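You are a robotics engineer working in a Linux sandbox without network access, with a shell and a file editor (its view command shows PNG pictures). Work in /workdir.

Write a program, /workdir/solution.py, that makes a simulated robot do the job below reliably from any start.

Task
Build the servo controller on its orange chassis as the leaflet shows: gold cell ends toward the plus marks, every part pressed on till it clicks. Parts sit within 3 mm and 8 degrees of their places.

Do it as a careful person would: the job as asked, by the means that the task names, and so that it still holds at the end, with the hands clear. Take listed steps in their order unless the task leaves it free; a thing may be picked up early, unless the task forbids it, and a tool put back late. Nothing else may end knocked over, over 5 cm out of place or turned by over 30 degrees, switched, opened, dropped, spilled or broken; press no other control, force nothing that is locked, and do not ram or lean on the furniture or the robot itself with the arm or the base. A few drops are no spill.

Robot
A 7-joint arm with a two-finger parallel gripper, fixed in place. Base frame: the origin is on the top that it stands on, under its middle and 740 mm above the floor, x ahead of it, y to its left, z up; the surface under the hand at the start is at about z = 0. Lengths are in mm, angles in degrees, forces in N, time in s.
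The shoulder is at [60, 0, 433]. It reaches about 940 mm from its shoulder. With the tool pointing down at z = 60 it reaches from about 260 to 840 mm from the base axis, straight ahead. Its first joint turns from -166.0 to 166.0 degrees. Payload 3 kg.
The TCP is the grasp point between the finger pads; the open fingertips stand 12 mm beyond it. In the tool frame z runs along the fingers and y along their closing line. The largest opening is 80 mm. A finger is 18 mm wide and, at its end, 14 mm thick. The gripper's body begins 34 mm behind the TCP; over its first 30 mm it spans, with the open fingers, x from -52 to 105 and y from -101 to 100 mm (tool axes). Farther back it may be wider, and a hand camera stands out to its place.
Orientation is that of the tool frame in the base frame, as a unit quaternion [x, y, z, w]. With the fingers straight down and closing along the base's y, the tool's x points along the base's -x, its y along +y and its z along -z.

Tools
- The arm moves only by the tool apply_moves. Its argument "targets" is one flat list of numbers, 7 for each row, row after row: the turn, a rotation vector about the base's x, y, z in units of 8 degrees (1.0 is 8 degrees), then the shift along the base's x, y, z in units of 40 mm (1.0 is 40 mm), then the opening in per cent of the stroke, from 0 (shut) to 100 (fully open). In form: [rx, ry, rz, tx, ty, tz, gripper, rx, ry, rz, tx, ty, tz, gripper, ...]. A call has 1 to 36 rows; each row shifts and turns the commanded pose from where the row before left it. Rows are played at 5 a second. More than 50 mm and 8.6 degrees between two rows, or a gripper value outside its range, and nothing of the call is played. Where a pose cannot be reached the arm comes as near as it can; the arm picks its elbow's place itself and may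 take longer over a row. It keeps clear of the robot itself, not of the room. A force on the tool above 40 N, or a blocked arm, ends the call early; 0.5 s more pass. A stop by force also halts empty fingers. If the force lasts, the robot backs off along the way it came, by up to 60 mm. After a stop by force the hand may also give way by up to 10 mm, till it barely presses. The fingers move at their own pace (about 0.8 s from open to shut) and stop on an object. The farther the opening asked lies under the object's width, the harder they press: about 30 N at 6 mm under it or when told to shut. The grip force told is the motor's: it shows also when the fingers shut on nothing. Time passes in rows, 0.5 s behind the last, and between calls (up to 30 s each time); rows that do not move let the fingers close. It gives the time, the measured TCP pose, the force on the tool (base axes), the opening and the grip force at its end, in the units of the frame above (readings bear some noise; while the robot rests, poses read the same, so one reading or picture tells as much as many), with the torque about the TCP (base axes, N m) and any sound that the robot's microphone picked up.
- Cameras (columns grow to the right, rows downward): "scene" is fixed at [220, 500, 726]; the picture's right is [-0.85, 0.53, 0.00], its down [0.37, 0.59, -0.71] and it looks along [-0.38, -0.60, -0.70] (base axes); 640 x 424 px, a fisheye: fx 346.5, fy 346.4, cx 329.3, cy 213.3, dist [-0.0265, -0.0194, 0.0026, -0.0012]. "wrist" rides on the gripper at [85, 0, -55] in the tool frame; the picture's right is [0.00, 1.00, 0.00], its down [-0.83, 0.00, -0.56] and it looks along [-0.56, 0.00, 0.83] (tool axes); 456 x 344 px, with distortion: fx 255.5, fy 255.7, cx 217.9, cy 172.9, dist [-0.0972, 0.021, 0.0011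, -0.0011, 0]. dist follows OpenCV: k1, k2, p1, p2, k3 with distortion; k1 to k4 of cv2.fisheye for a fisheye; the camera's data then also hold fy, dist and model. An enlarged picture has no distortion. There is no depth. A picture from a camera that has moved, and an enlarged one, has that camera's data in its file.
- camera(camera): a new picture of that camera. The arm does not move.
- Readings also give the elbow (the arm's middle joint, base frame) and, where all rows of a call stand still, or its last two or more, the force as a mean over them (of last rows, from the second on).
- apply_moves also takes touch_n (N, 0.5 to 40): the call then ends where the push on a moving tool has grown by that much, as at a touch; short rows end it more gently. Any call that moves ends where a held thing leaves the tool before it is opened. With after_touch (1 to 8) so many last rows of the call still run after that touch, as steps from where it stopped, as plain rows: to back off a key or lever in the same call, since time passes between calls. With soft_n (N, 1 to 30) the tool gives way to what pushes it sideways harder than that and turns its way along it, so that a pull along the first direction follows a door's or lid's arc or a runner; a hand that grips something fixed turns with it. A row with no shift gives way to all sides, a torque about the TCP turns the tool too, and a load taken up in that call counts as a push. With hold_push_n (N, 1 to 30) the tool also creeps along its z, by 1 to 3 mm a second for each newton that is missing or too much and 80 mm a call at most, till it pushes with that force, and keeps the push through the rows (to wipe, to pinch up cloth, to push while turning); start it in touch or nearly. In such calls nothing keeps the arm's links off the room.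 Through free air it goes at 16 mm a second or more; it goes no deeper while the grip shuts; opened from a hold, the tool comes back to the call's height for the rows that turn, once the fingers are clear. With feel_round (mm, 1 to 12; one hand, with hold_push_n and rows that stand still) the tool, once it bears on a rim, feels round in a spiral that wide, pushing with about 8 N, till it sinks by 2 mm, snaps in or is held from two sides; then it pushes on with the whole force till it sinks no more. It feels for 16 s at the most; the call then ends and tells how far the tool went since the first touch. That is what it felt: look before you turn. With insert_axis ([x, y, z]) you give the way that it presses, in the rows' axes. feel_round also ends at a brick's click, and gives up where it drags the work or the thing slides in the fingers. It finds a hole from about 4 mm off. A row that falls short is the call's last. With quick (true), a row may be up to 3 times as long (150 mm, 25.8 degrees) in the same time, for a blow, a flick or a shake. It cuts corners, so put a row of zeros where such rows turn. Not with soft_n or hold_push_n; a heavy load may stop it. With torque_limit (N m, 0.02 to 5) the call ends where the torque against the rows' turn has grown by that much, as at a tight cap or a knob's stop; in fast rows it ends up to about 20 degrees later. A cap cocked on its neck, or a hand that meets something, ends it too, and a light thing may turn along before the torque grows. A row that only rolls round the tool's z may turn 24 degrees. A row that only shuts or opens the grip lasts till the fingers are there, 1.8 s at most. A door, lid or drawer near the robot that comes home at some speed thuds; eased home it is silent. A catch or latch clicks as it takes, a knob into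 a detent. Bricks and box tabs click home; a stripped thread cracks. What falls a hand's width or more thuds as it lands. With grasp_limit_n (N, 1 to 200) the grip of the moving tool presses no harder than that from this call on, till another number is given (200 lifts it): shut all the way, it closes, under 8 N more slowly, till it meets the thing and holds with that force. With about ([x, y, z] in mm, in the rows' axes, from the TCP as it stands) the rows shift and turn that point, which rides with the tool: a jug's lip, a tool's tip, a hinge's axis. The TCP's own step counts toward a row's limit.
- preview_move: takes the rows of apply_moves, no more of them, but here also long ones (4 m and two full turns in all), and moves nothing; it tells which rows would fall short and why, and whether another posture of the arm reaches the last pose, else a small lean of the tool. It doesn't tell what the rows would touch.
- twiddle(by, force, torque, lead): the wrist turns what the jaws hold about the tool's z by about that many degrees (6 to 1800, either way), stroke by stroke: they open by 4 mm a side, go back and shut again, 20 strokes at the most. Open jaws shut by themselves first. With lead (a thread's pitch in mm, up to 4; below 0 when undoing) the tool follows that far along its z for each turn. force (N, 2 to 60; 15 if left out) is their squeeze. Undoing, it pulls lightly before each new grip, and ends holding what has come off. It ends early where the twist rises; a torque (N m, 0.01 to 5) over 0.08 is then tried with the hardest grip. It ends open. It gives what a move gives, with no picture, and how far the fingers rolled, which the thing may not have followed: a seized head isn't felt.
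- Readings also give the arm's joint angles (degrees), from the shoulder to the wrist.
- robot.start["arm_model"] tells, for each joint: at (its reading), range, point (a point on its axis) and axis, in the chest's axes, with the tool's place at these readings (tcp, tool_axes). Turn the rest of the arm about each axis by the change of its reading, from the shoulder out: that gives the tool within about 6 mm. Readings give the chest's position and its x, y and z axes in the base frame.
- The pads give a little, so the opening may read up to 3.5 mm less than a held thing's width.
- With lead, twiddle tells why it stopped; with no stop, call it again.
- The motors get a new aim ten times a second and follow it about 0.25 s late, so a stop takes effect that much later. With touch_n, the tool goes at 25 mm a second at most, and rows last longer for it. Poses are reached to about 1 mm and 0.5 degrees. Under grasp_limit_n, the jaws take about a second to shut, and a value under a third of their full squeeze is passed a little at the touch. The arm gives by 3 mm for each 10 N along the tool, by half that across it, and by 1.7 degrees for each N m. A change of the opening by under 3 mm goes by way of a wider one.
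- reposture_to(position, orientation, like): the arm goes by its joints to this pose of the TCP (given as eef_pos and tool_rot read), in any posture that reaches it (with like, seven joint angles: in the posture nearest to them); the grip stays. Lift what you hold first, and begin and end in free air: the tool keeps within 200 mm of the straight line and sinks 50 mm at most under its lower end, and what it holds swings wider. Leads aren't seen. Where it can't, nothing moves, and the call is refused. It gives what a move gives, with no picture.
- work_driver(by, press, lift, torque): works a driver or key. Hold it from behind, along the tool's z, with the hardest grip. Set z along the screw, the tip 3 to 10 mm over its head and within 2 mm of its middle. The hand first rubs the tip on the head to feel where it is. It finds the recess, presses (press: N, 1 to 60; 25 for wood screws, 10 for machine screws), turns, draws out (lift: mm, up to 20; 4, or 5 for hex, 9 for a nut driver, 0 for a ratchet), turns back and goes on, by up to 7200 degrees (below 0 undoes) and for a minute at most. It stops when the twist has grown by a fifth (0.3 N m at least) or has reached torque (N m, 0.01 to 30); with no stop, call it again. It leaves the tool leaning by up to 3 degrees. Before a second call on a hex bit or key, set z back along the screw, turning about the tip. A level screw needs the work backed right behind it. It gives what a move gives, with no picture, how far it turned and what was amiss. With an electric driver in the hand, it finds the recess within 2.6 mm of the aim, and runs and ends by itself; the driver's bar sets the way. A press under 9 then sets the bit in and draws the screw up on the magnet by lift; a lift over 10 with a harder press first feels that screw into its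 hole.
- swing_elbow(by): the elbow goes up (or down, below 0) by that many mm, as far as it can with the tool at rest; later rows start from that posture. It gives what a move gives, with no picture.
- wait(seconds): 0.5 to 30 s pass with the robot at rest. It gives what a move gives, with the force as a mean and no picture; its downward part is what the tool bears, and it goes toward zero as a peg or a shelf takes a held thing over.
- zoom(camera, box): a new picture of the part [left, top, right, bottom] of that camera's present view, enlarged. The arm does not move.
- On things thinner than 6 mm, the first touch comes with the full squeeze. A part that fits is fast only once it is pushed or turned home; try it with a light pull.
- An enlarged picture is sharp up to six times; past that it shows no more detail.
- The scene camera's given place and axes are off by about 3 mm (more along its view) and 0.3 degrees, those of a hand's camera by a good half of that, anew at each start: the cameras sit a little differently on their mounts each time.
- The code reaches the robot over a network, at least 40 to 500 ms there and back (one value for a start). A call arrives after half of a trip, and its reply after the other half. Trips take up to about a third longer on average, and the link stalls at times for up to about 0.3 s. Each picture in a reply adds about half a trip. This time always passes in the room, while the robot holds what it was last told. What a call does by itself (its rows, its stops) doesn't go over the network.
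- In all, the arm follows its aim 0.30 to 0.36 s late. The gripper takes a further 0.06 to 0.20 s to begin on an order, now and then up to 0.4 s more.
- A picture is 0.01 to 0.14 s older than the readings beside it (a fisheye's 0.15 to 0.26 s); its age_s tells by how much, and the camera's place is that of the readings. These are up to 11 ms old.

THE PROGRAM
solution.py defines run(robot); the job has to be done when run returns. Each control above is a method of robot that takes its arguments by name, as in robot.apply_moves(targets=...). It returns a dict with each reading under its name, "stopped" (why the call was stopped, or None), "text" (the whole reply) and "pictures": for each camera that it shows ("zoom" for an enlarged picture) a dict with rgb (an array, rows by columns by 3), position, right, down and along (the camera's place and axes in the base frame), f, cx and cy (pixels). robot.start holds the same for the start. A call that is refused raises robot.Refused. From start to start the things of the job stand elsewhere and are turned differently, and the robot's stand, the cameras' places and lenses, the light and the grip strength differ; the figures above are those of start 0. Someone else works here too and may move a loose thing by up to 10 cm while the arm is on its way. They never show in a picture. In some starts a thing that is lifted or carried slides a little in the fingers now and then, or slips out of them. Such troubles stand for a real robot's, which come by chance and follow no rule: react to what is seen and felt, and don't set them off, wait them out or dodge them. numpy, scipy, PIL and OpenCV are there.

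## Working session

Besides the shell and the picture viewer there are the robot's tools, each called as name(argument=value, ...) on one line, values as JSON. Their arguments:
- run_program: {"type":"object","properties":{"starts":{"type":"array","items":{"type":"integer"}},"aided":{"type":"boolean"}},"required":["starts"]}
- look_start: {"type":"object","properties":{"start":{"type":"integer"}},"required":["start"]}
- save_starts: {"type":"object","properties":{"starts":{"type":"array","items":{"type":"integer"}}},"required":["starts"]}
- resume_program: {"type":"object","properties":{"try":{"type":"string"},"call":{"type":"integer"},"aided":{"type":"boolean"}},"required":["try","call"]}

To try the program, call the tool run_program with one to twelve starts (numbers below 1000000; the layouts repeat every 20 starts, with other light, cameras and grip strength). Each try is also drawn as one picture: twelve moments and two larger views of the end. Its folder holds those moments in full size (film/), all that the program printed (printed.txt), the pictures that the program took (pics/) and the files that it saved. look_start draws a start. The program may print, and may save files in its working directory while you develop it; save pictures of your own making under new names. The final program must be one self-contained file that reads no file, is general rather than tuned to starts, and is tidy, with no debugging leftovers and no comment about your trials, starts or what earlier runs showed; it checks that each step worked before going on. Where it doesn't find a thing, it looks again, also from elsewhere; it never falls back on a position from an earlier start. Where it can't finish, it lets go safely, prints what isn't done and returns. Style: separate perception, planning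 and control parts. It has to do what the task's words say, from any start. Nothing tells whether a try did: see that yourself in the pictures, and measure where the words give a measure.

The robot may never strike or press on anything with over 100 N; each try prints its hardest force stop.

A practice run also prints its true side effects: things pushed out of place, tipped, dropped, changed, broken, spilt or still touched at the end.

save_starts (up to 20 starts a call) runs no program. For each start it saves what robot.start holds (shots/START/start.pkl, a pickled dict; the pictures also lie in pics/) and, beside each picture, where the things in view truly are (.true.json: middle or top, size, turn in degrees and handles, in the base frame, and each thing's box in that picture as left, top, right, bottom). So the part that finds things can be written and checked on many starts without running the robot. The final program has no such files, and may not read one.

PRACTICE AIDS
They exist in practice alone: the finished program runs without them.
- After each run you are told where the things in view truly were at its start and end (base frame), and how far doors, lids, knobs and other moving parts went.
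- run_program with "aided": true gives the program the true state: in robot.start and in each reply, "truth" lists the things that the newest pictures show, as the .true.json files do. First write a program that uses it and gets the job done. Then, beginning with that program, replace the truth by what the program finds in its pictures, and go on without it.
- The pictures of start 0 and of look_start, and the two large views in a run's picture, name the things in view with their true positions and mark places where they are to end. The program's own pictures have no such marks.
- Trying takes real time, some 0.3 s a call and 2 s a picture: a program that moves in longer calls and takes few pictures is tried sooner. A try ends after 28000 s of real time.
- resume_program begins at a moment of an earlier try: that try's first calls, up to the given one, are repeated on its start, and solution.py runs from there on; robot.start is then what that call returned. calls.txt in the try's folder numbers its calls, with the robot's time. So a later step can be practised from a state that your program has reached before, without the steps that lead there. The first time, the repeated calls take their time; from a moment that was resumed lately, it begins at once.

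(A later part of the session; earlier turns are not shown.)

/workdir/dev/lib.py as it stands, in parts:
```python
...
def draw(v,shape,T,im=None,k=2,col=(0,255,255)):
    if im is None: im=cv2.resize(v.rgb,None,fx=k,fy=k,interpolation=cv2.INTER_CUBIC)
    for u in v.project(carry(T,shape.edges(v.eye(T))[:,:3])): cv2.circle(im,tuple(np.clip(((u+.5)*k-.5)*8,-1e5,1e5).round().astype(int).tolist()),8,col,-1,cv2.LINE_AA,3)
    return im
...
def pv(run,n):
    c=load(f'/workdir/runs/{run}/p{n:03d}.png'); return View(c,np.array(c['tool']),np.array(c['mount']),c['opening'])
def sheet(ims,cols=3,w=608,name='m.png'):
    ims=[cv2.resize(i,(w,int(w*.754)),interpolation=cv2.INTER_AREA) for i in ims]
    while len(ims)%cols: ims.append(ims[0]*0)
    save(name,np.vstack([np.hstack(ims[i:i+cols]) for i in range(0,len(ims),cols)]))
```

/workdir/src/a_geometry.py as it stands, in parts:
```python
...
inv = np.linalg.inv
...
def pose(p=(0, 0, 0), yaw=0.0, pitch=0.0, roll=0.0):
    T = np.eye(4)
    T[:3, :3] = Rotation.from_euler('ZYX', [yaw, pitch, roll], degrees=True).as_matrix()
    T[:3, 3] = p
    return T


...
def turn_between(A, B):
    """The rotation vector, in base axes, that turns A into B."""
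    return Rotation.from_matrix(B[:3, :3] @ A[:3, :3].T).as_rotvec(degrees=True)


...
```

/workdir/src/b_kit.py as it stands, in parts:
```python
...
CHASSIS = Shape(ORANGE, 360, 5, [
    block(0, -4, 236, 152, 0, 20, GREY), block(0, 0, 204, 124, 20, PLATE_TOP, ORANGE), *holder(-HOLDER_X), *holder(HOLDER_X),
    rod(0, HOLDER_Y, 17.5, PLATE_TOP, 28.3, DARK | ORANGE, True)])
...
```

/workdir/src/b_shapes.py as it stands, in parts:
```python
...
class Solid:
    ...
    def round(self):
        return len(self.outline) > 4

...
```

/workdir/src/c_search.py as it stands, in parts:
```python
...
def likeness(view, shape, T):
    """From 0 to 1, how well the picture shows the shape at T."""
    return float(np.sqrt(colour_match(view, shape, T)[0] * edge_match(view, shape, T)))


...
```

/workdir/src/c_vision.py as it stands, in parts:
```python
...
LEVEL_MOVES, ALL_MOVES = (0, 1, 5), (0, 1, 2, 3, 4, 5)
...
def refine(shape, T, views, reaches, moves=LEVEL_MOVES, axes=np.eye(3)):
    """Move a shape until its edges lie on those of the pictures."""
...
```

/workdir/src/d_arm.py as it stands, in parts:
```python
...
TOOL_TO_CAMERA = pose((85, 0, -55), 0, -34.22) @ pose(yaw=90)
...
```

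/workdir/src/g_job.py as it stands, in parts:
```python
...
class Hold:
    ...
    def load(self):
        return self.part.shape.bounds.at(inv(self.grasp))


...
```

```bash
cd /workdir; cut -c1-200 runs/027_start4/printed.txt | head -150; cat runs/027_start2/printed.txt | head -20
```

```text
[14] chassis [270.1  50.3  -0.5] -89.9779951471454 [-1.   1.7  1.3] [-0.  -0.2 -0.2] 8 [0.74, 0.76, 0.76, 0.77, 0.75, 0.61, 0.66, 0.71]
[14] plus {1: array([ 72., 104.,  85.,  89.,  78.,  98.,  66., 127.]), -1: array([ 3.,  6., 10.,  4., 38., 74., 36.])}
[14] plus {1: array([ 62.,  77.,  86.,  67., 109.,  80.,  58.]), -1: array([ 4.,  8.,  4., 10.,  5., 48.,  8., 26.])}
[80] found main board 0.82 [399.8 219.5] 83 T[-0.8 -1.5  0.5] yaw 0.2 tilt 0
[80] found display module 0.84 [267.1 390.5] 118 T[-0.1 -1.5  0.6] yaw -0.0 tilt 0
[80] found driver module 0.8 [280.1 263.3] 41 T[-1.1 -1.3  0.6] yaw -0.4 tilt 0
[80] found relay 0.9 [408.3 108.4] 20 T[-1.3 -1.4  0.5] yaw 0.8 tilt 0
[80] found fuse 0.9 [250.5 218. ] 117 T[-1.5 -1.   0.5] yaw -0.5 tilt 0
[80] found terminal block 0.95 [409.4 -12.6] 147 T[-1.4 -1.4  0.3] yaw -0.6 tilt 0
[80] found buzzer 0.82 [141.8 271.2] -6 T[-1.8 -1.2 -0.1] yaw 0.0 tilt 0
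[80] found first cell 0.91 [ 453.2 -178.1] -122 T[-1.2 -1.9 -0. ] yaw 0.3 tilt 0
[80] found second cell 0.86 [ 197.2 -283.9] 92 T[-2.3 -0.   0. ] yaw -0.5 tilt 0
[80] found hood 0.95 [ 345.5 -192.8] -92 T[-1.5 -1.2  0. ] yaw 0.1 tilt 0
[80] found knob 0.89 [ 155.2 -246.5] 2 T[-2.2 -1.5  0.6] yaw -0.0 tilt 0
[80] found cell rest 0.85 [ 196.6 -128.4] 90 T?
[80] == main board  cpu 13 call 113
[82]  hover 0.75 35 71 [ 32.  27.   0. 150.  -6.   3. -46.] T[-0.8 -1.5  0.5] yaw 0.2 tilt 0
[84]   z [-0.  -0.1  0.4] 0.76
[86]   shut 55.4 [-0.2 -0.5 -0.6] [-0.1  0.1  0. ] [0. 0. 0.] 0.66 T[ 0.7 -0.3 -1. ] yaw 0.1 tilt 0 in tool [-0.6  0.2 13.7] 179.9
[86]  seat 15 [ 32.  20.  -1. 160. 116.   0.   5.]
[86]   touch [-0.6 -0.  -5.7] [ 1.3 -3.5  6.2]
[86]   touch [-0.5 -0.  -5.8] [-0.5 -3.8  5.7]
[86]   touch [ 0.6  0.6 -6.3] [ 0.  -0.1  6.8]
[86]   touch [ 0.8 -0.1 -6.2] [ 0.2 -0.5  6.8]
[86]   touch [-0.6 -0.2 -5.6] [ 1.8 -2.7  6.1]
[86]   touch [-0.7 -0.3 -5.4] [ 2.9 -3.1  8.6]
[86]   touch [-0.1 -0.3 -5.6] [ 1.6 -3.1  6. ]
[86]   touch [-0.7  0.5 -5.5] [-2.3 -2.   5.8]
[86]   touch [-0.4 -0.4 -5.7] [ 1.3 -3.   6.3]
[86]   touch [-0.5  0.2 -5.5] [-4.  -0.8  6.3]
[86]   touch [ 0.8 -0.6 -5.8] [2.8 0.2 6.3]
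[86]     call 224 snap None [ 0.  -2.3  4.9]
[86]    force before/after 4.0 [ 0.  -2.3  4.9] z 0.4
[86]   in    [-1.2  0.2 -2.9] [ 0.  -2.3  4.9]
[86] == display module  cpu 15 call 227
[88]  hover 0.9 25 43 [ 89.  31. -18. 141.  46.  13.  90.] T[-0.1 -1.5  0.6] yaw -0.0 tilt 0
[90]   z [-0.  -0.  -0.2] 0.87
[92]   shut 27.0 [ 0.9  0.5 -0.2] [0.8 0.6 0. ] [ 0.   0.  -0.8] 0.91 T[ 1.3 -0.4 -1.1] yaw 0.8 tilt 0 in tool [-0.1  0.2 20.8] 0.8
[92] REFUSED 70.0 [ 64.1  20.1  -7.6 158.4  55.3   2.9  79.7] [ 11.9  20.2  28.2 156.4 120.2 -10.8   7. ]
[92]  seat 13 [ 11.  20.  29. 157. 117. -10.  11.]
[92]   touch [-1.1  0.2 -3.9] [-1.  -0.9  2.3]
[92]   in    [-0.9 -0.4 -2.3] [ 0.1 -1.1  0.5]
[92]     call 281 snap None [-0.   0.1  0.2]
[92]    force before/after 1.4 [-0.   0.1  0.2] z 4.6
[92]   press [ 0.1 -0.5  1.6] [-0.   0.1  0.2] 2
[92] == driver module  cpu 16 call 282
[94]  hover 0.76 11 37 [ 33.  35.  27. 136. 130. -19.  62.] T[-1.1 -1.3  0.6] yaw -0.4 tilt 0
[96]   z [ 0.1 -0.1 -1. ] 0.82
[98]   shut 21.1 [-0.5  0.1  0.5] [-0.4 -0.1 -0. ] [0.  0.  0.3] 0.64 T[ 0.3  0.  -1.1] yaw -0.8 tilt 0 in tool [-0.2  0.3 23.4] -0.5
[98]  seat 6 [  6.  19.  28. 158. 123. -10.   0.]
[98]   in    [-0.4 -0.  -2.5] [ 1.3 -1.1  0.9]
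[98]     call 326 snap None [ 0.  -0.4  0.8]
[98]    force before/after 0.6 [ 0.  -0.4  0.8] z 3.9
[98]   press [-0.3  0.6  0.9] [ 0.  -0.4  0.8] 3
[98] == relay  cpu 17 call 327
[100]  hover 0.94 18 34 [ 35.  26.  -6. 153.  54.   3. -45.] T[-1.3 -1.4  0.5] yaw 0.8 tilt 0
[102]   z [-0.3 -0.1  0.6] 0.98
[104]   shut 18.8 [ 0.3 -0.1 -0.5] [ 0.4 -0.1  0. ] [0.  0.  0.5] 0.87 T[ 0.4 -0.4 -1. ] yaw -0.6 tilt 0 in tool [-0.3  0.2 19.6] 179.6
[104]  seat 8 [  7.  18.  23. 160. 118.  -8.   1.]
[104]   in    [-0.5 -0.4 -2.9] [ 1.7 -1.5  3.3]
[104]     call 371 snap None [0.6 0.5 2.1]
[104]    force before/after -0.2 [0.6 0.5 2.1] z 4.5
[104]   press [-0.9 -0.5  1.5] [0.6 0.5 2.1] 4
[104] == fuse  cpu 18 call 372
[104]  fetch to [188. 344.] lean 0
[106]  hover 0.95 25 24 [ 45.  29.  14. 145. 136. -10.  74.] T[-1.5 -1.   0.5] yaw -0.5 tilt 0
[108]   z [-0.3 -0.1 -0.7] 0.98
[110]   shut 8.8 [-0.4 -0.1  0.4] [ 0. -0.  0.] [0.  0.  0.2] 0.81 T[ 0.1 -0.7 -1. ] yaw -0.4 tilt 0 in tool [ 0.1  0.3 19.7] -90.3
[110]     call 391 None stopped in row 10: the force on the tool changed by as much as was asked; the commanded pose now lie [-0.2  0.5  0.6]
[112]  hover 0.88 15 35 [ 57.  37.  20. 128. 144. -20. -10.] T[0.  1.  0.5] yaw -0.5 tilt 0
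[114]   z [ 0.1 -0.5 -0.9] 0.98
[116]   shut 19.2 [1.1 0.4 0.3] [1.1 0.5 0. ] [0.  0.  0.4] 0.97 T[ 0.7 -0.6 -1. ] yaw 0.1 tilt 0 in tool [ 0.2  0.2 20.1] -0.2
[116]  seat 8 [  5.  18.  16. 157. 138.  -7. -28.]
[116]   in    [-0.6  0.7 -2.8] [-2.2 -1.1  0.7]
[116]     call 437 snap None [-0.1 -0.1  0.4]
[116]    force before/after -0.4 [-0.1 -0.1  0.4] z 4.6
[116]   press [-0.9  0.1  1.6] [-0.1 -0.1  0.4] 5
[116] == terminal block  cpu 20 call 438
[116]  fetch to [332. 272.] lean 0
[118]  hover 0.88 22 28 [ 24.  26. -12. 152.  70.   5.  67.] T[-1.4 -1.4  0.3] yaw -0.6 tilt 0
[120]   z [-0.   0.2  0.2] 0.86
[122]   shut 12.0 [-0.7  0.5  1.3] [-0.9 -0.4 -0. ] [0.  0.  0.8] 0.83 T[ 1.7 -0.3 -0.8] yaw -1.0 tilt 0 in tool [-0.8  0.3 21. ] -91.0
[122]     call 457 None stopped in row 8: the force on the tool changed by as much as was asked; the commanded pose now lies [ 0.8 -0.5  0.4]
[124]  hover 0.92 16 37 [ 54.  25.  -2. 153.  29.   2.  -4.] T[0.  1.  0.3] yaw 0.4 tilt 0
[126]   z [ 0.  -0.1  0. ] 0.83
[128]   shut 21.2 [ 0.1 -0.2 -0.4] [0.4 0.4 0. ] [0.  0.  0.2] 0.69 T[ 1.1 -0.1 -0.8] yaw 0.3 tilt 0 in tool [-0.5  0.1 19.6] -0.2
[128]  seat 13 [  3.  17.  18. 161. 119.  -6.  -9.]
[128]   touch [-0.3 -0.3 -4.6] [ 0.3 -2.   2.4]
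[128]   touch [ 0.2  0.3 -5.3] [ 0.7 -2.7  2.9]
[128]   touch [-0.6  0.3 -4.5] [-0.6  0.3  5. ]
[128]   touch [-0.1 -1.  -5. ] [ 0.7 -1.7  3.3]
[128]   touch [ 1.2 -0.4 -5.5] [-0.1 -0.2  3.4]
[128]   touch [ 0.5 -0.2 -5.3] [ 0.7 -2.7  2.7]
[128]   in    [-0.7  0.1 -2.9] [ 0.5 -3.6  1.3]
[128]     call 535 snap None [-0.6  0.3  1.5]
[128]    force before/after 0.9 [-0.6  0.3  1.5] z 4.1
[128]   press [0.1 0.2 1.1] [-0.6  0.3  1.5] 6
[128] == buzzer  cpu 23 call 536
[128]  fetch to [164. 368.] lean 40
[130]  hover 0.84 33 31 [ 49.  31.   8. 142.  23.  44.  11.] T[-1.8 -1.2 -0.1] yaw 0.0 tilt 0
[132]   z [ 0. -0.  0.] 0.96
[134]   shut 14.5 [ 0.1 -0.2 -0. ] [-0.3 -0.4 -0. ] [0.  0.  0.3] 0.86 T[ 0.3 -0.4 -0.3] yaw -0.0 tilt 0 in tool [-6.1  0.3 19.9] -143.5
[134]     call 555 None stopped in row 10: the force on the tool changed by as much as was asked; the commanded pose now lie [-0.1  0.8  0.5]
[136]  hover 0.89 44 31 [ 77.  24.  -0. 155.   9.   1.  28.] T[ 0.  0. -0.] yaw 0.0 tilt 0
[138]   z [-0.1  0.2 -0.2] 0.9
[140]   shut 14.8 [ 0.6  0.2 -0.3] [ 0.4 -0.2  0. ] [0. 0. 0.] 0.91 T[ 0.6 -0.1 -0.4] yaw -0.0 tilt 0 in tool [ 0.4  0.3 24.2] -135.1
[140]  seat 39 [ 33.  16.  -1. 164. 144.   0.  68.]
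[140]   touch [ 0.2 -0.  -5.7] [0.8 0.4 6.7]
[140]   touch [ 0.4  0.7 -5.6] [0.1 0.3 6.5]
[140]   touch [-0.8  0.4 -5.7] [0.3 0.6 6.2]
[140]   touch [-0.1 -0.5 -5.7] [0.5 1.1 9.3]
[140]   touch [ 1.1 -0.3 -5.7] [ 1.  -1.6  6.2]
[140]   touch [-1.2  0.2 -5.6] [-0.   0.4  6.2]
[140]   touch [ 0.1  0.9 -5.9] [ 2.5 -3.4  6.7]
[140]   touch [-0.8 -1.1 -5.7] [0.1 0.7 6.5]
[140]   touch [ 1.  -0.8 -5.8] [-0.2  0.8  9.8]
[140]   touch [-0.3 -0.6 -5.7] [ 0.1 -0.1  6.5]
[140]   touch [ 0.6  1.1 -5.7] [-0.2  0.1  6.1]
[140]   touch [ 0.7  1.1 -5.6] [0.3 0.5 6.4]
[140]   touch [ 0.3 -1.7 -5.7] [-0.   0.5  6.1]
[140]   touch [-0.4 -0.1 -5.8] [0.5 0.8 6.4]
[140]   in    [-1.2  1.5 -5.5] [0.2 0.5 2. ]
[140]     call 690 snap None [-0.   0.2  0.5]
[140]    force before/after 1.1 [-0.   0.2  0.5] z 4.6
[140]   press [-0.5 -0.1  1.6] [-0.   0.2  0.5] 7
[140] == first cell  cpu 25 call 691
[140]  fetch to [ 115.9 -375.9] lean 0
[142]  hover 0.88 81 79 [ -5.  30. -12. 143.  39.   9. -52.] T[-1.2 -1.9 -0. ] yaw 0.3 tilt 0
[144]   z [ 0.7 -0.2 -1.5] 0.89
[146]   shut 17.3 [-0.3  0.1 -0.7] [ 0.5  0.9 -0. ] [ 0.   0.  -1.8] 0.2 T[ 4.6 -0.9 -0.5] yaw -58.0 tilt 1 in tool [-0.8  0.8 15.3] -58.0
[146]     call 707 None stopped in row 3: the held thing left the tool; the commanded pose is now the measured one [ 0.9 -0.1 -0.4]
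[146]     short [ -1.1   0.5 -55. ] [ 0.9 -0.1 -0.4]
Trouble with the first cell: the arm was stopped on its way
The first cell has slipped out of the fingers.
[147] TRUTH [{'name': 'main board', 'centre': [294.0, 50.0, 49.0], 'size': [160.0, 56.0, 52.0], 'yaw': -90.0, 'tilt': 0, 'foot_top_z': [23.0, 75.0]}, {'name': 'display module', 'centre': [294.0, 110.0
[149]   seek first cell [(0.88, array([ 448.5, -180.8,    0. ]))]
[149]  fetch to [ 116.  -375.9] lean 0
[151]  hover 0.77 27 33 [-24.  28.  -1. 146.   4.   6. -26.] T[-0.6 -0.2 -0. ] yaw -0.0 tilt 15
[153]   z [-0.   0.1 -0. ] 0.74
[155]   shut 17.0 [ 1.  -0.5 -1.4] [ 0.2 -0.1 -0. ] [0.  0.  0.5] 0.43 T[ 1.2 -0.1 -0.5] yaw -0.6 tilt 16 in tool [ 1.1  0.2 14.4] -0.6
[155]     call 731 None stopped in row 10: the force on the tool changed by as much as was asked; the commanded pose now lie [ 0.7 -0.6 -0.1]
[157]  hover 0.97 31 80 [-77.  25.  -1. 154.  17.   1. -93.] T[-5.  2. -0.] yaw -0.0 tilt 45
[159]   z [ 0.1 -0.2 -0.3] 0.95
[161]   shut 64.0 [-0.4 -0.  -0.7] [-0.1 -0.2  0. ] [ 0.   0.  -0.3] 1.0 T[ 0.4 -0.1 -0.5] yaw -0.0 tilt 45 in tool [-0.4 -0.3 20. ] 90.1
[161]  seat 28 [  20.   17.   -6.  161. -139.   -2.  -27.]
[161]   in    [ 0.2 -0.2 -6.8] [-1.6  0.1  5.5]
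[161]     call 784 snap None [0.7 2.2 5.3]
[161]    force before/after 5.3 [0.7 2.2 5.3] z 3.7
[161]   press [0.3 0.3 0.7] [0.7 2.2 5.3] 8
[161] == second cell  cpu 29 call 785
[11] REFUSED 70.0 [  25.1   14.3   -5.6  164.2  134.7  -14.3 -100.5] [ 13.9  19.4  -4.1 161.2 141.9  -5.8 -12.2]
[11] REFUSED 23.333333333333332 [  25.1   14.3   -5.6  164.2  134.7  -14.3 -100.5] [ 21.4  16.   -5.1 163.2 137.1 -11.5 -71.1]
[11] REFUSED 7.777777777777778 [  25.1   14.3   -5.6  164.2  134.7  -14.3 -100.5] [ 23.9  14.9  -5.4 163.9 135.5 -13.4 -90.7]
[11] REFUSED 7.777777777777778 [ 24.6  14.6  -6.2 163.8 136.3 -13.8 -98.1] [ 22.6  15.4  -5.3 163.5 136.3 -12.4 -80.9]
[11]     short [ 0.5 -0.4  5.9] [ 0.3 -0.4 -0.2]
Could not look at [256. -47.]: the arm found no way
[13] chassis [267.3 -47.8   1.1] -92.07264392633067 [ 1.3  4.7 -1. ] [-0.1 -0.2  2.1] 7 [0.59, 0.77, 0.55, 0.62, 0.28, 0.44, 0.38]
Traceback (most recent call last):
  File "solution.py", line 1617, in run
    scout.measure_chassis()
    ~~~~~~~~~~~~~~~~~~~~~^^
  File "solution.py", line 1362, in measure_chassis
    raise Trouble('the chassis does not look as it should')
<run_path>.Trouble: the chassis does not look as it should
```

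View /workdir/runs/027_start4/film.png

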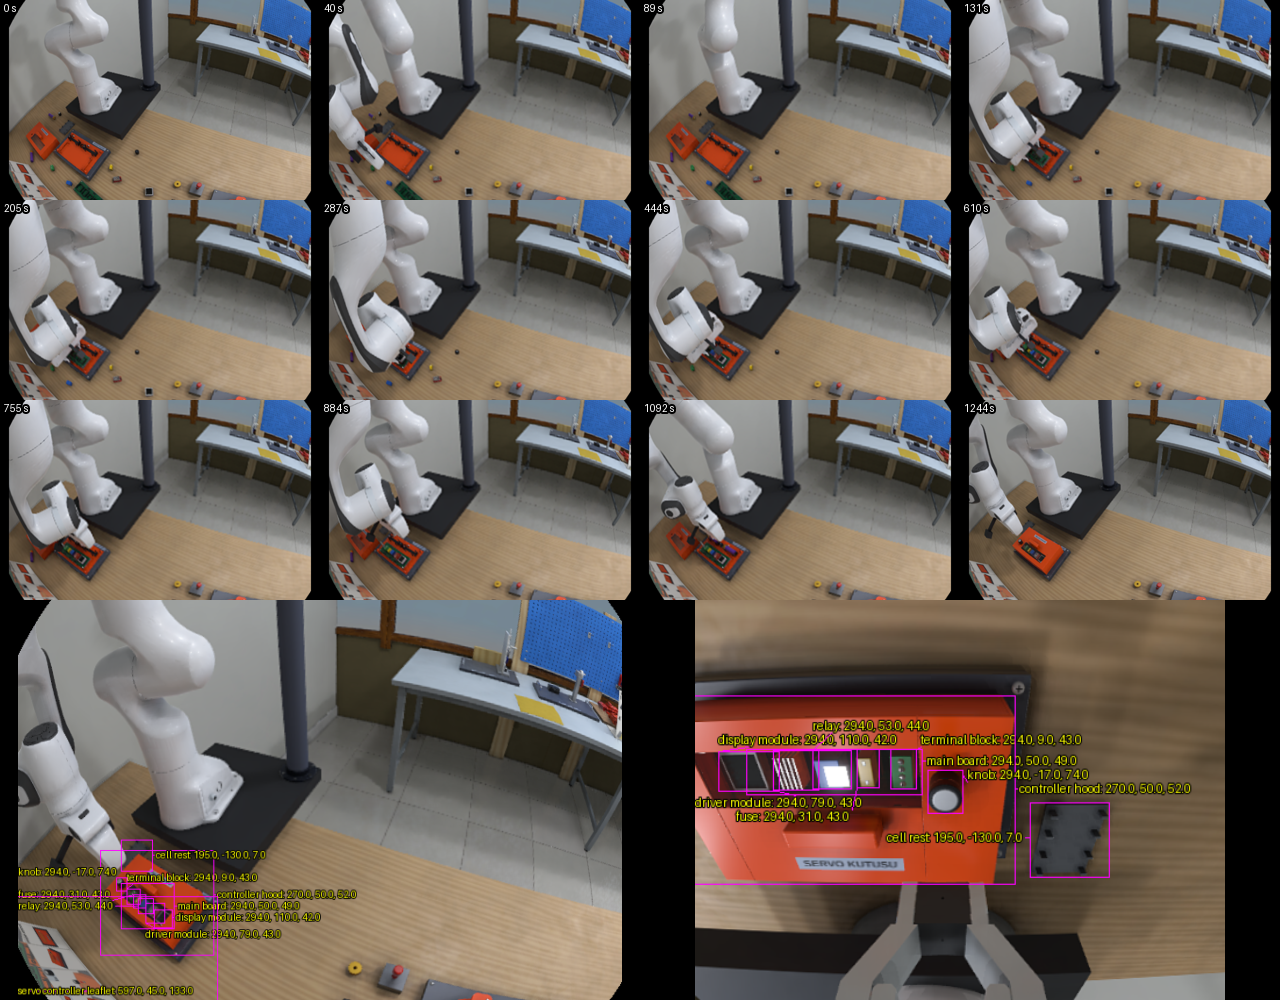

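```bash
cd /workdir/dev; cat > t15.py <<'EOF'
from lib import *
run='027_start2'
vs=[pv(run,n) for n in range(7,14)]
T=pose((270,-50,0),-90)
print([v.camera[:3,3] for v in vs])
sheet([draw(v,CHASSIS,T) for v in vs]+[pv(run,n).rgb for n in (3,4)])
EOF
python t15.py; ls ../runs/027_start2; python - <<'EOF'
import json,glob
for s in range(20):
    f=glob.glob(f'/workdir/shots/{s}/pics/*scene.true.json')
    if f:
        t=json.load(open(f[0])); t=t['things'] if isinstance(t,dict) else t
        print(s,[(x['name'][:7],x['centre'][:2],x['yaw']) for x in t if 'rest' in x['name'] or 'leaf' in x['name'] or 'chassis' in x['name']])
EOF
```

```text
[array([255.79, -73.39, 281.73]), array([196.82,  12.32, 146.87]), array([282.21, -46.87, 281.49]), array([ 197.13, -107.39,  146.99]), array([ 255.93, -101.96,  277.68]), array([402.52, -46.79, 238.06]), array([332.33, -11.29, 147.69])]
calls.txt
film
film.png
p001.json
p001.png
p002.json
p002.png
p003.json
p003.png
p004.json
p004.png
p005.json
p005.png
p006.json
p006.png
p007.json
p007.png
p008.json
p008.png
p009.json
p009.png
p010.json
p010.png
p011.json
p011.png
p012.json
p012.png
p013.json
p013.png
pics
printed.txt
solution.py
0 [('servo c', [586.0, -50.0], -90.0), ('cell re', [195.0, -230.0], -90.0)]
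1 [('servo c', [520.0, 308.0], -45.0), ('cell re', [371.0, -95.0], -45.0)]
2 [('servo c', [596.0, -77.0], -90.0), ('cell re', [195.0, -230.0], -90.0)]
3 [('servo c', [431.0, -406.0], -136.0)]
4 [('servo c', [597.0, 45.0], -90.0), ('cell re', [195.0, -130.0], -90.0)]
5 [('servo c', [595.0, 161.0], -91.0), ('cell re', [195.0, -30.0], -90.0)]
6 [('servo c', [595.0, 306.0], -90.0)]
7 [('cell re', [338.0, -154.0], -30.0)]
8 [('servo c', [587.0, 171.0], -92.0)]
9 [('servo c', [535.0, -310.0], -136.0), ('cell re', [117.0, -159.0], -135.0)]
10 [('servo c', [586.0, 50.0], -90.0), ('cell re', [195.0, -130.0], -90.0)]
11 []
12 [('servo c', [520.0, -308.0], -135.0)]
13 []
14 [('cell re', [195.0, -30.0], -90.0)]
15 [('servo c', [589.0, -159.0], -90.0), ('cell re', [75.0, -240.0], -90.0)]
16 [('servo c', [587.0, 84.0], -92.0)]
17 [('servo c', [586.0, 250.0], -90.0)]
18 [('servo c', [592.0, -176.0], -133.0), ('cell re', [208.0, -20.0], -142.0)]
19 []
```

View /workdir/dev/m.png

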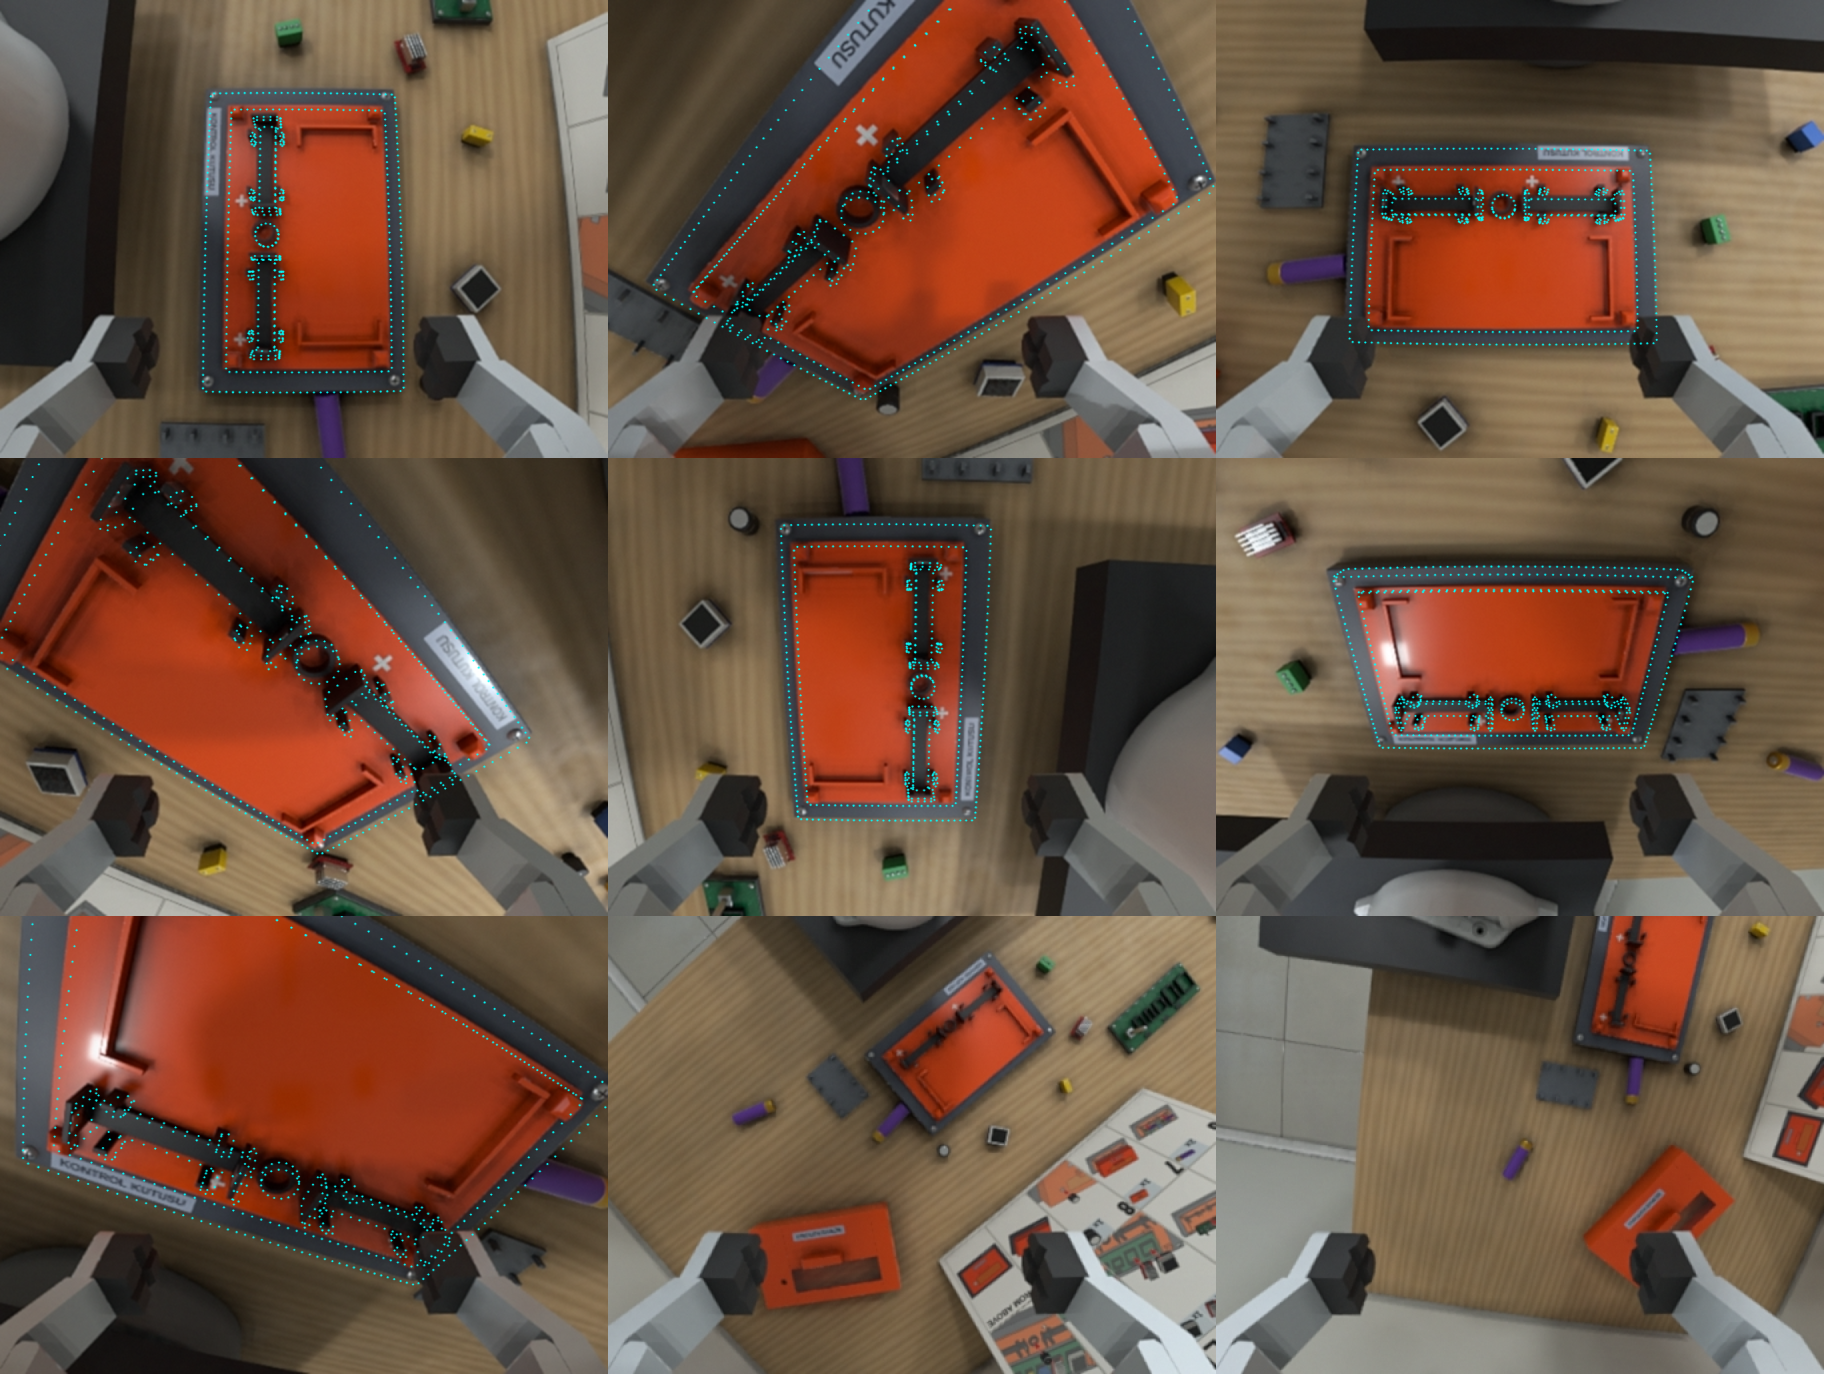

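```bash
cd /workdir/dev; cat > t15.py <<'EOF'
from lib import *
for run,N in (('027_start2',14),('027_start4',40)):
  for n in range(1,N):
    c=load(f'/workdir/runs/{run}/p{n:03d}.png')
    if 'dist' not in c: continue
    told=pose(c['position']); told[:3,:3]=np.c_[c['right'],c['down'],c['along']]
    tool=np.array(c['tool']); cam=tool@TOOL_TO_CAMERA
    print(n,(told-cam)[:3,3],turn_between(cam,told),c.get('age_s'),c['f'],c['cx'],c['cy'])
EOF
python t15.py; head -50 ../runs/027_start2/calls.txt | cut -c1-200
```

```text
1 [ 0.9  0.  -0.5] [ 0.08  0.06 -0.05] 0.016 255.5 217.9 172.9
2 [ 0.98 -0.   -0.58] [ 0.1   0.09 -0.04] 0.04 255.5 217.9 172.9
3 [ 1.01  0.06 -0.59] [ 0.09  0.08 -0.01] 0.036 255.5 217.9 172.9
4 [ 1.01  0.12 -0.63] [ 0.08  0.1  -0.  ] 0.034 255.5 217.9 172.9
5 [ 0.9   0.12 -0.74] [ 0.08  0.09 -0.02] 0.021 255.5 217.9 172.9
6 [ 0.9   0.08 -0.72] [ 0.09  0.1  -0.03] 0.043 255.5 217.9 172.9
7 [ 0.91  0.09 -0.73] [ 0.09  0.09 -0.04] 0.032 255.5 217.9 172.9
8 [ 0.88  0.08 -0.77] [ 0.09  0.08 -0.04] 0.046 255.5 217.9 172.9
9 [ 0.89  0.07 -0.79] [ 0.08  0.08 -0.04] 0.023 255.5 217.9 172.9
10 [ 0.87  0.09 -0.79] [ 0.08  0.08 -0.04] 0.022 255.5 217.9 172.9
11 [ 0.87  0.06 -0.78] [ 0.08  0.08 -0.04] 0.015 255.5 217.9 172.9
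12 [ 0.88  0.09 -0.76] [ 0.08  0.07 -0.04] 0.037 255.5 217.9 172.9
13 [ 0.87  0.09 -0.79] [ 0.08  0.07 -0.04] 0.042 255.5 217.9 172.9
1 [-0.2  0.8 -1.1] [0.09 0.   0.1 ] 0.04 255.5 217.9 172.9
2 [-0.28  0.92 -0.88] [0.07 0.04 0.08] 0.03 255.5 217.9 172.9
3 [-0.31  1.06 -0.81] [0.06 0.05 0.07] 0.052 255.5 217.9 172.9
4 [-0.27  0.92 -0.8 ] [0.04 0.07 0.09] 0.045 255.5 217.9 172.9
5 [-0.29  0.88 -0.8 ] [0.05 0.05 0.07] 0.049 255.5 217.9 172.9
6 [-0.33  0.91 -0.83] [0.05 0.05 0.06] 0.053 255.5 217.9 172.9
7 [-0.32  0.97 -0.85] [0.05 0.06 0.07] 0.025 255.5 217.9 172.9
8 [-0.3   0.98 -0.85] [0.05 0.06 0.06] 0.025 255.5 217.9 172.9
9 [-0.28  0.92 -0.88] [0.07 0.06 0.06] 0.039 255.5 217.9 172.9
10 [-0.29  0.89 -0.85] [0.07 0.05 0.07] 0.039 255.5 217.9 172.9
11 [-0.26  0.91 -0.86] [0.07 0.04 0.07] 0.056 255.5 217.9 172.9
12 [-0.22  0.92 -0.84] [0.06 0.04 0.07] 0.029 255.5 217.9 172.9
13 [-0.21  0.93 -0.87] [0.06 0.04 0.06] 0.039 255.5 217.9 172.9
14 [-0.21  0.94 -0.89] [0.06 0.04 0.06] 0.034 255.5 217.9 172.9
15 [-0.23  0.95 -0.9 ] [0.07 0.04 0.07] 0.042 255.5 217.9 172.9
1 1.3 s apply_moves
2 1.3 s camera
3 3.5 s reposture_to
4 3.5 s camera
5 6.7 s reposture_to
6 6.7 s camera
7 11.0 s reposture_to
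8 13.1 s reposture_to
9 14.4 s reposture_to
10 14.5 s camera
11 18.4 s reposture_to
12 20.9 s reposture_to
13 23.5 s reposture_to
14 23.6 s camera
15 26.4 s reposture_to
16 26.5 s camera
17 31.1 s reposture_to
18 33.2 s reposture_to
19 33.3 s camera
20 35.5 s reposture_to
21 37.3 s reposture_to
22 38.7 s reposture_to
23 38.8 s camera
24 40.9 s reposture_to
25 42.8 s reposture_to
26 42.9 s camera
27 45.2 s reposture_to
28 47.4 s reposture_to
29 47.4 s camera
30 49.4 s reposture_to
31 49.4 s camera
32 52.6 s reposture_to
33 54.0 s apply_moves
34 55.0 s apply_moves
35 57.3 s reposture_to
36 59.5 s reposture_to
37 59.6 s camera
38 62.0 s reposture_to
39 62.1 s camera
```

```bash
cd /workdir/dev; cat > t15.py <<'EOF'
from lib import *
for run,rng,T in (('027_start2',range(7,14),pose((270,-50,0),-90)),('027_start4',range(7,15),pose((270,50,0),-90))):
  vs=[pv(run,n) for n in rng]
  ims=[]
  for v in vs:
    F=refine(CHASSIS,T,[v],(8,6,5,4,3,2,1.6,1.2,.8,.6),ALL_MOVES)
    cam=T@inv(F)@v.camera
    M=inv(v.camera)@cam
    print(round(likeness(v,CHASSIS,F),2),M[:3,3],Rotation.from_matrix(M[:3,:3]).as_rotvec(degrees=True), 'shift in cam',(F-T)[:3,3]@v.camera[:3,:3],round(v.camera[2,3]))
    ims.append(draw(v,CHASSIS,F))
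  if '2' in run[-1]: sheet(ims)
EOF
python t15.py
```

```text
0.85 [1.94 6.49 3.82] [ 0.73 -0.01  0.08] shift in cam [-1.87 -2.96 -3.84] 282
0.78 [1.21 2.23 1.38] [-0.13  0.16  0.09] shift in cam [-1.71 -2.64 -1.38] 147
0.84 [-1.62  1.46  3.11] [-0.22  0.74  0.16] shift in cam [-1.95 -2.53 -3.09] 281
0.79 [1.14 2.01 1.27] [-0.19  0.18  0.11] shift in cam [-1.69 -2.54 -1.34] 147
0.82 [ 1.47 -1.17  3.55] [-0.79  0.15  0.07] shift in cam [-2.21 -2.66 -3.7 ] 278
0.7 [ 2.29 -0.96  2.18] [-0.84 -0.07  0.08] shift in cam [-1.99 -2.98 -2.56] 238
0.71 [1.93 1.5  1.59] [-0.37 -0.1   0.16] shift in cam [-1.73 -2.56 -1.76] 148
0.81 [2.79 0.65 3.08] [-0.22 -0.21 -0.19] shift in cam [-1.75 -1.71 -3.13] 277
0.77 [1.61 0.69 1.27] [-0.1   0.08 -0.13] shift in cam [-1.84 -0.97 -1.27] 147
0.81 [ 0.58 -3.26  2.55] [-0.87  0.31 -0.13] shift in cam [-2.11 -0.99 -2.35] 282
0.79 [1.4  0.55 1.04] [-0.09  0.17 -0.08] shift in cam [-1.9  -0.84 -1.08] 147
0.82 [ 0.25 -4.31  2.61] [-0.93  0.42 -0.03] shift in cam [-2.3  -0.24 -2.53] 281
0.63 [ 1.88 -0.29  1.04] [-0.31  0.19 -0.02] shift in cam [-2.43 -0.61 -1.17] 147
0.67 [ 2.01 -2.    1.51] [-0.7   0.1  -0.06] shift in cam [-2.47 -1.34 -1.76] 238
0.72 [2.69 0.41 1.23] [-0.24 -0.17 -0.05] shift in cam [-2.18 -1.09 -1.33] 147
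```

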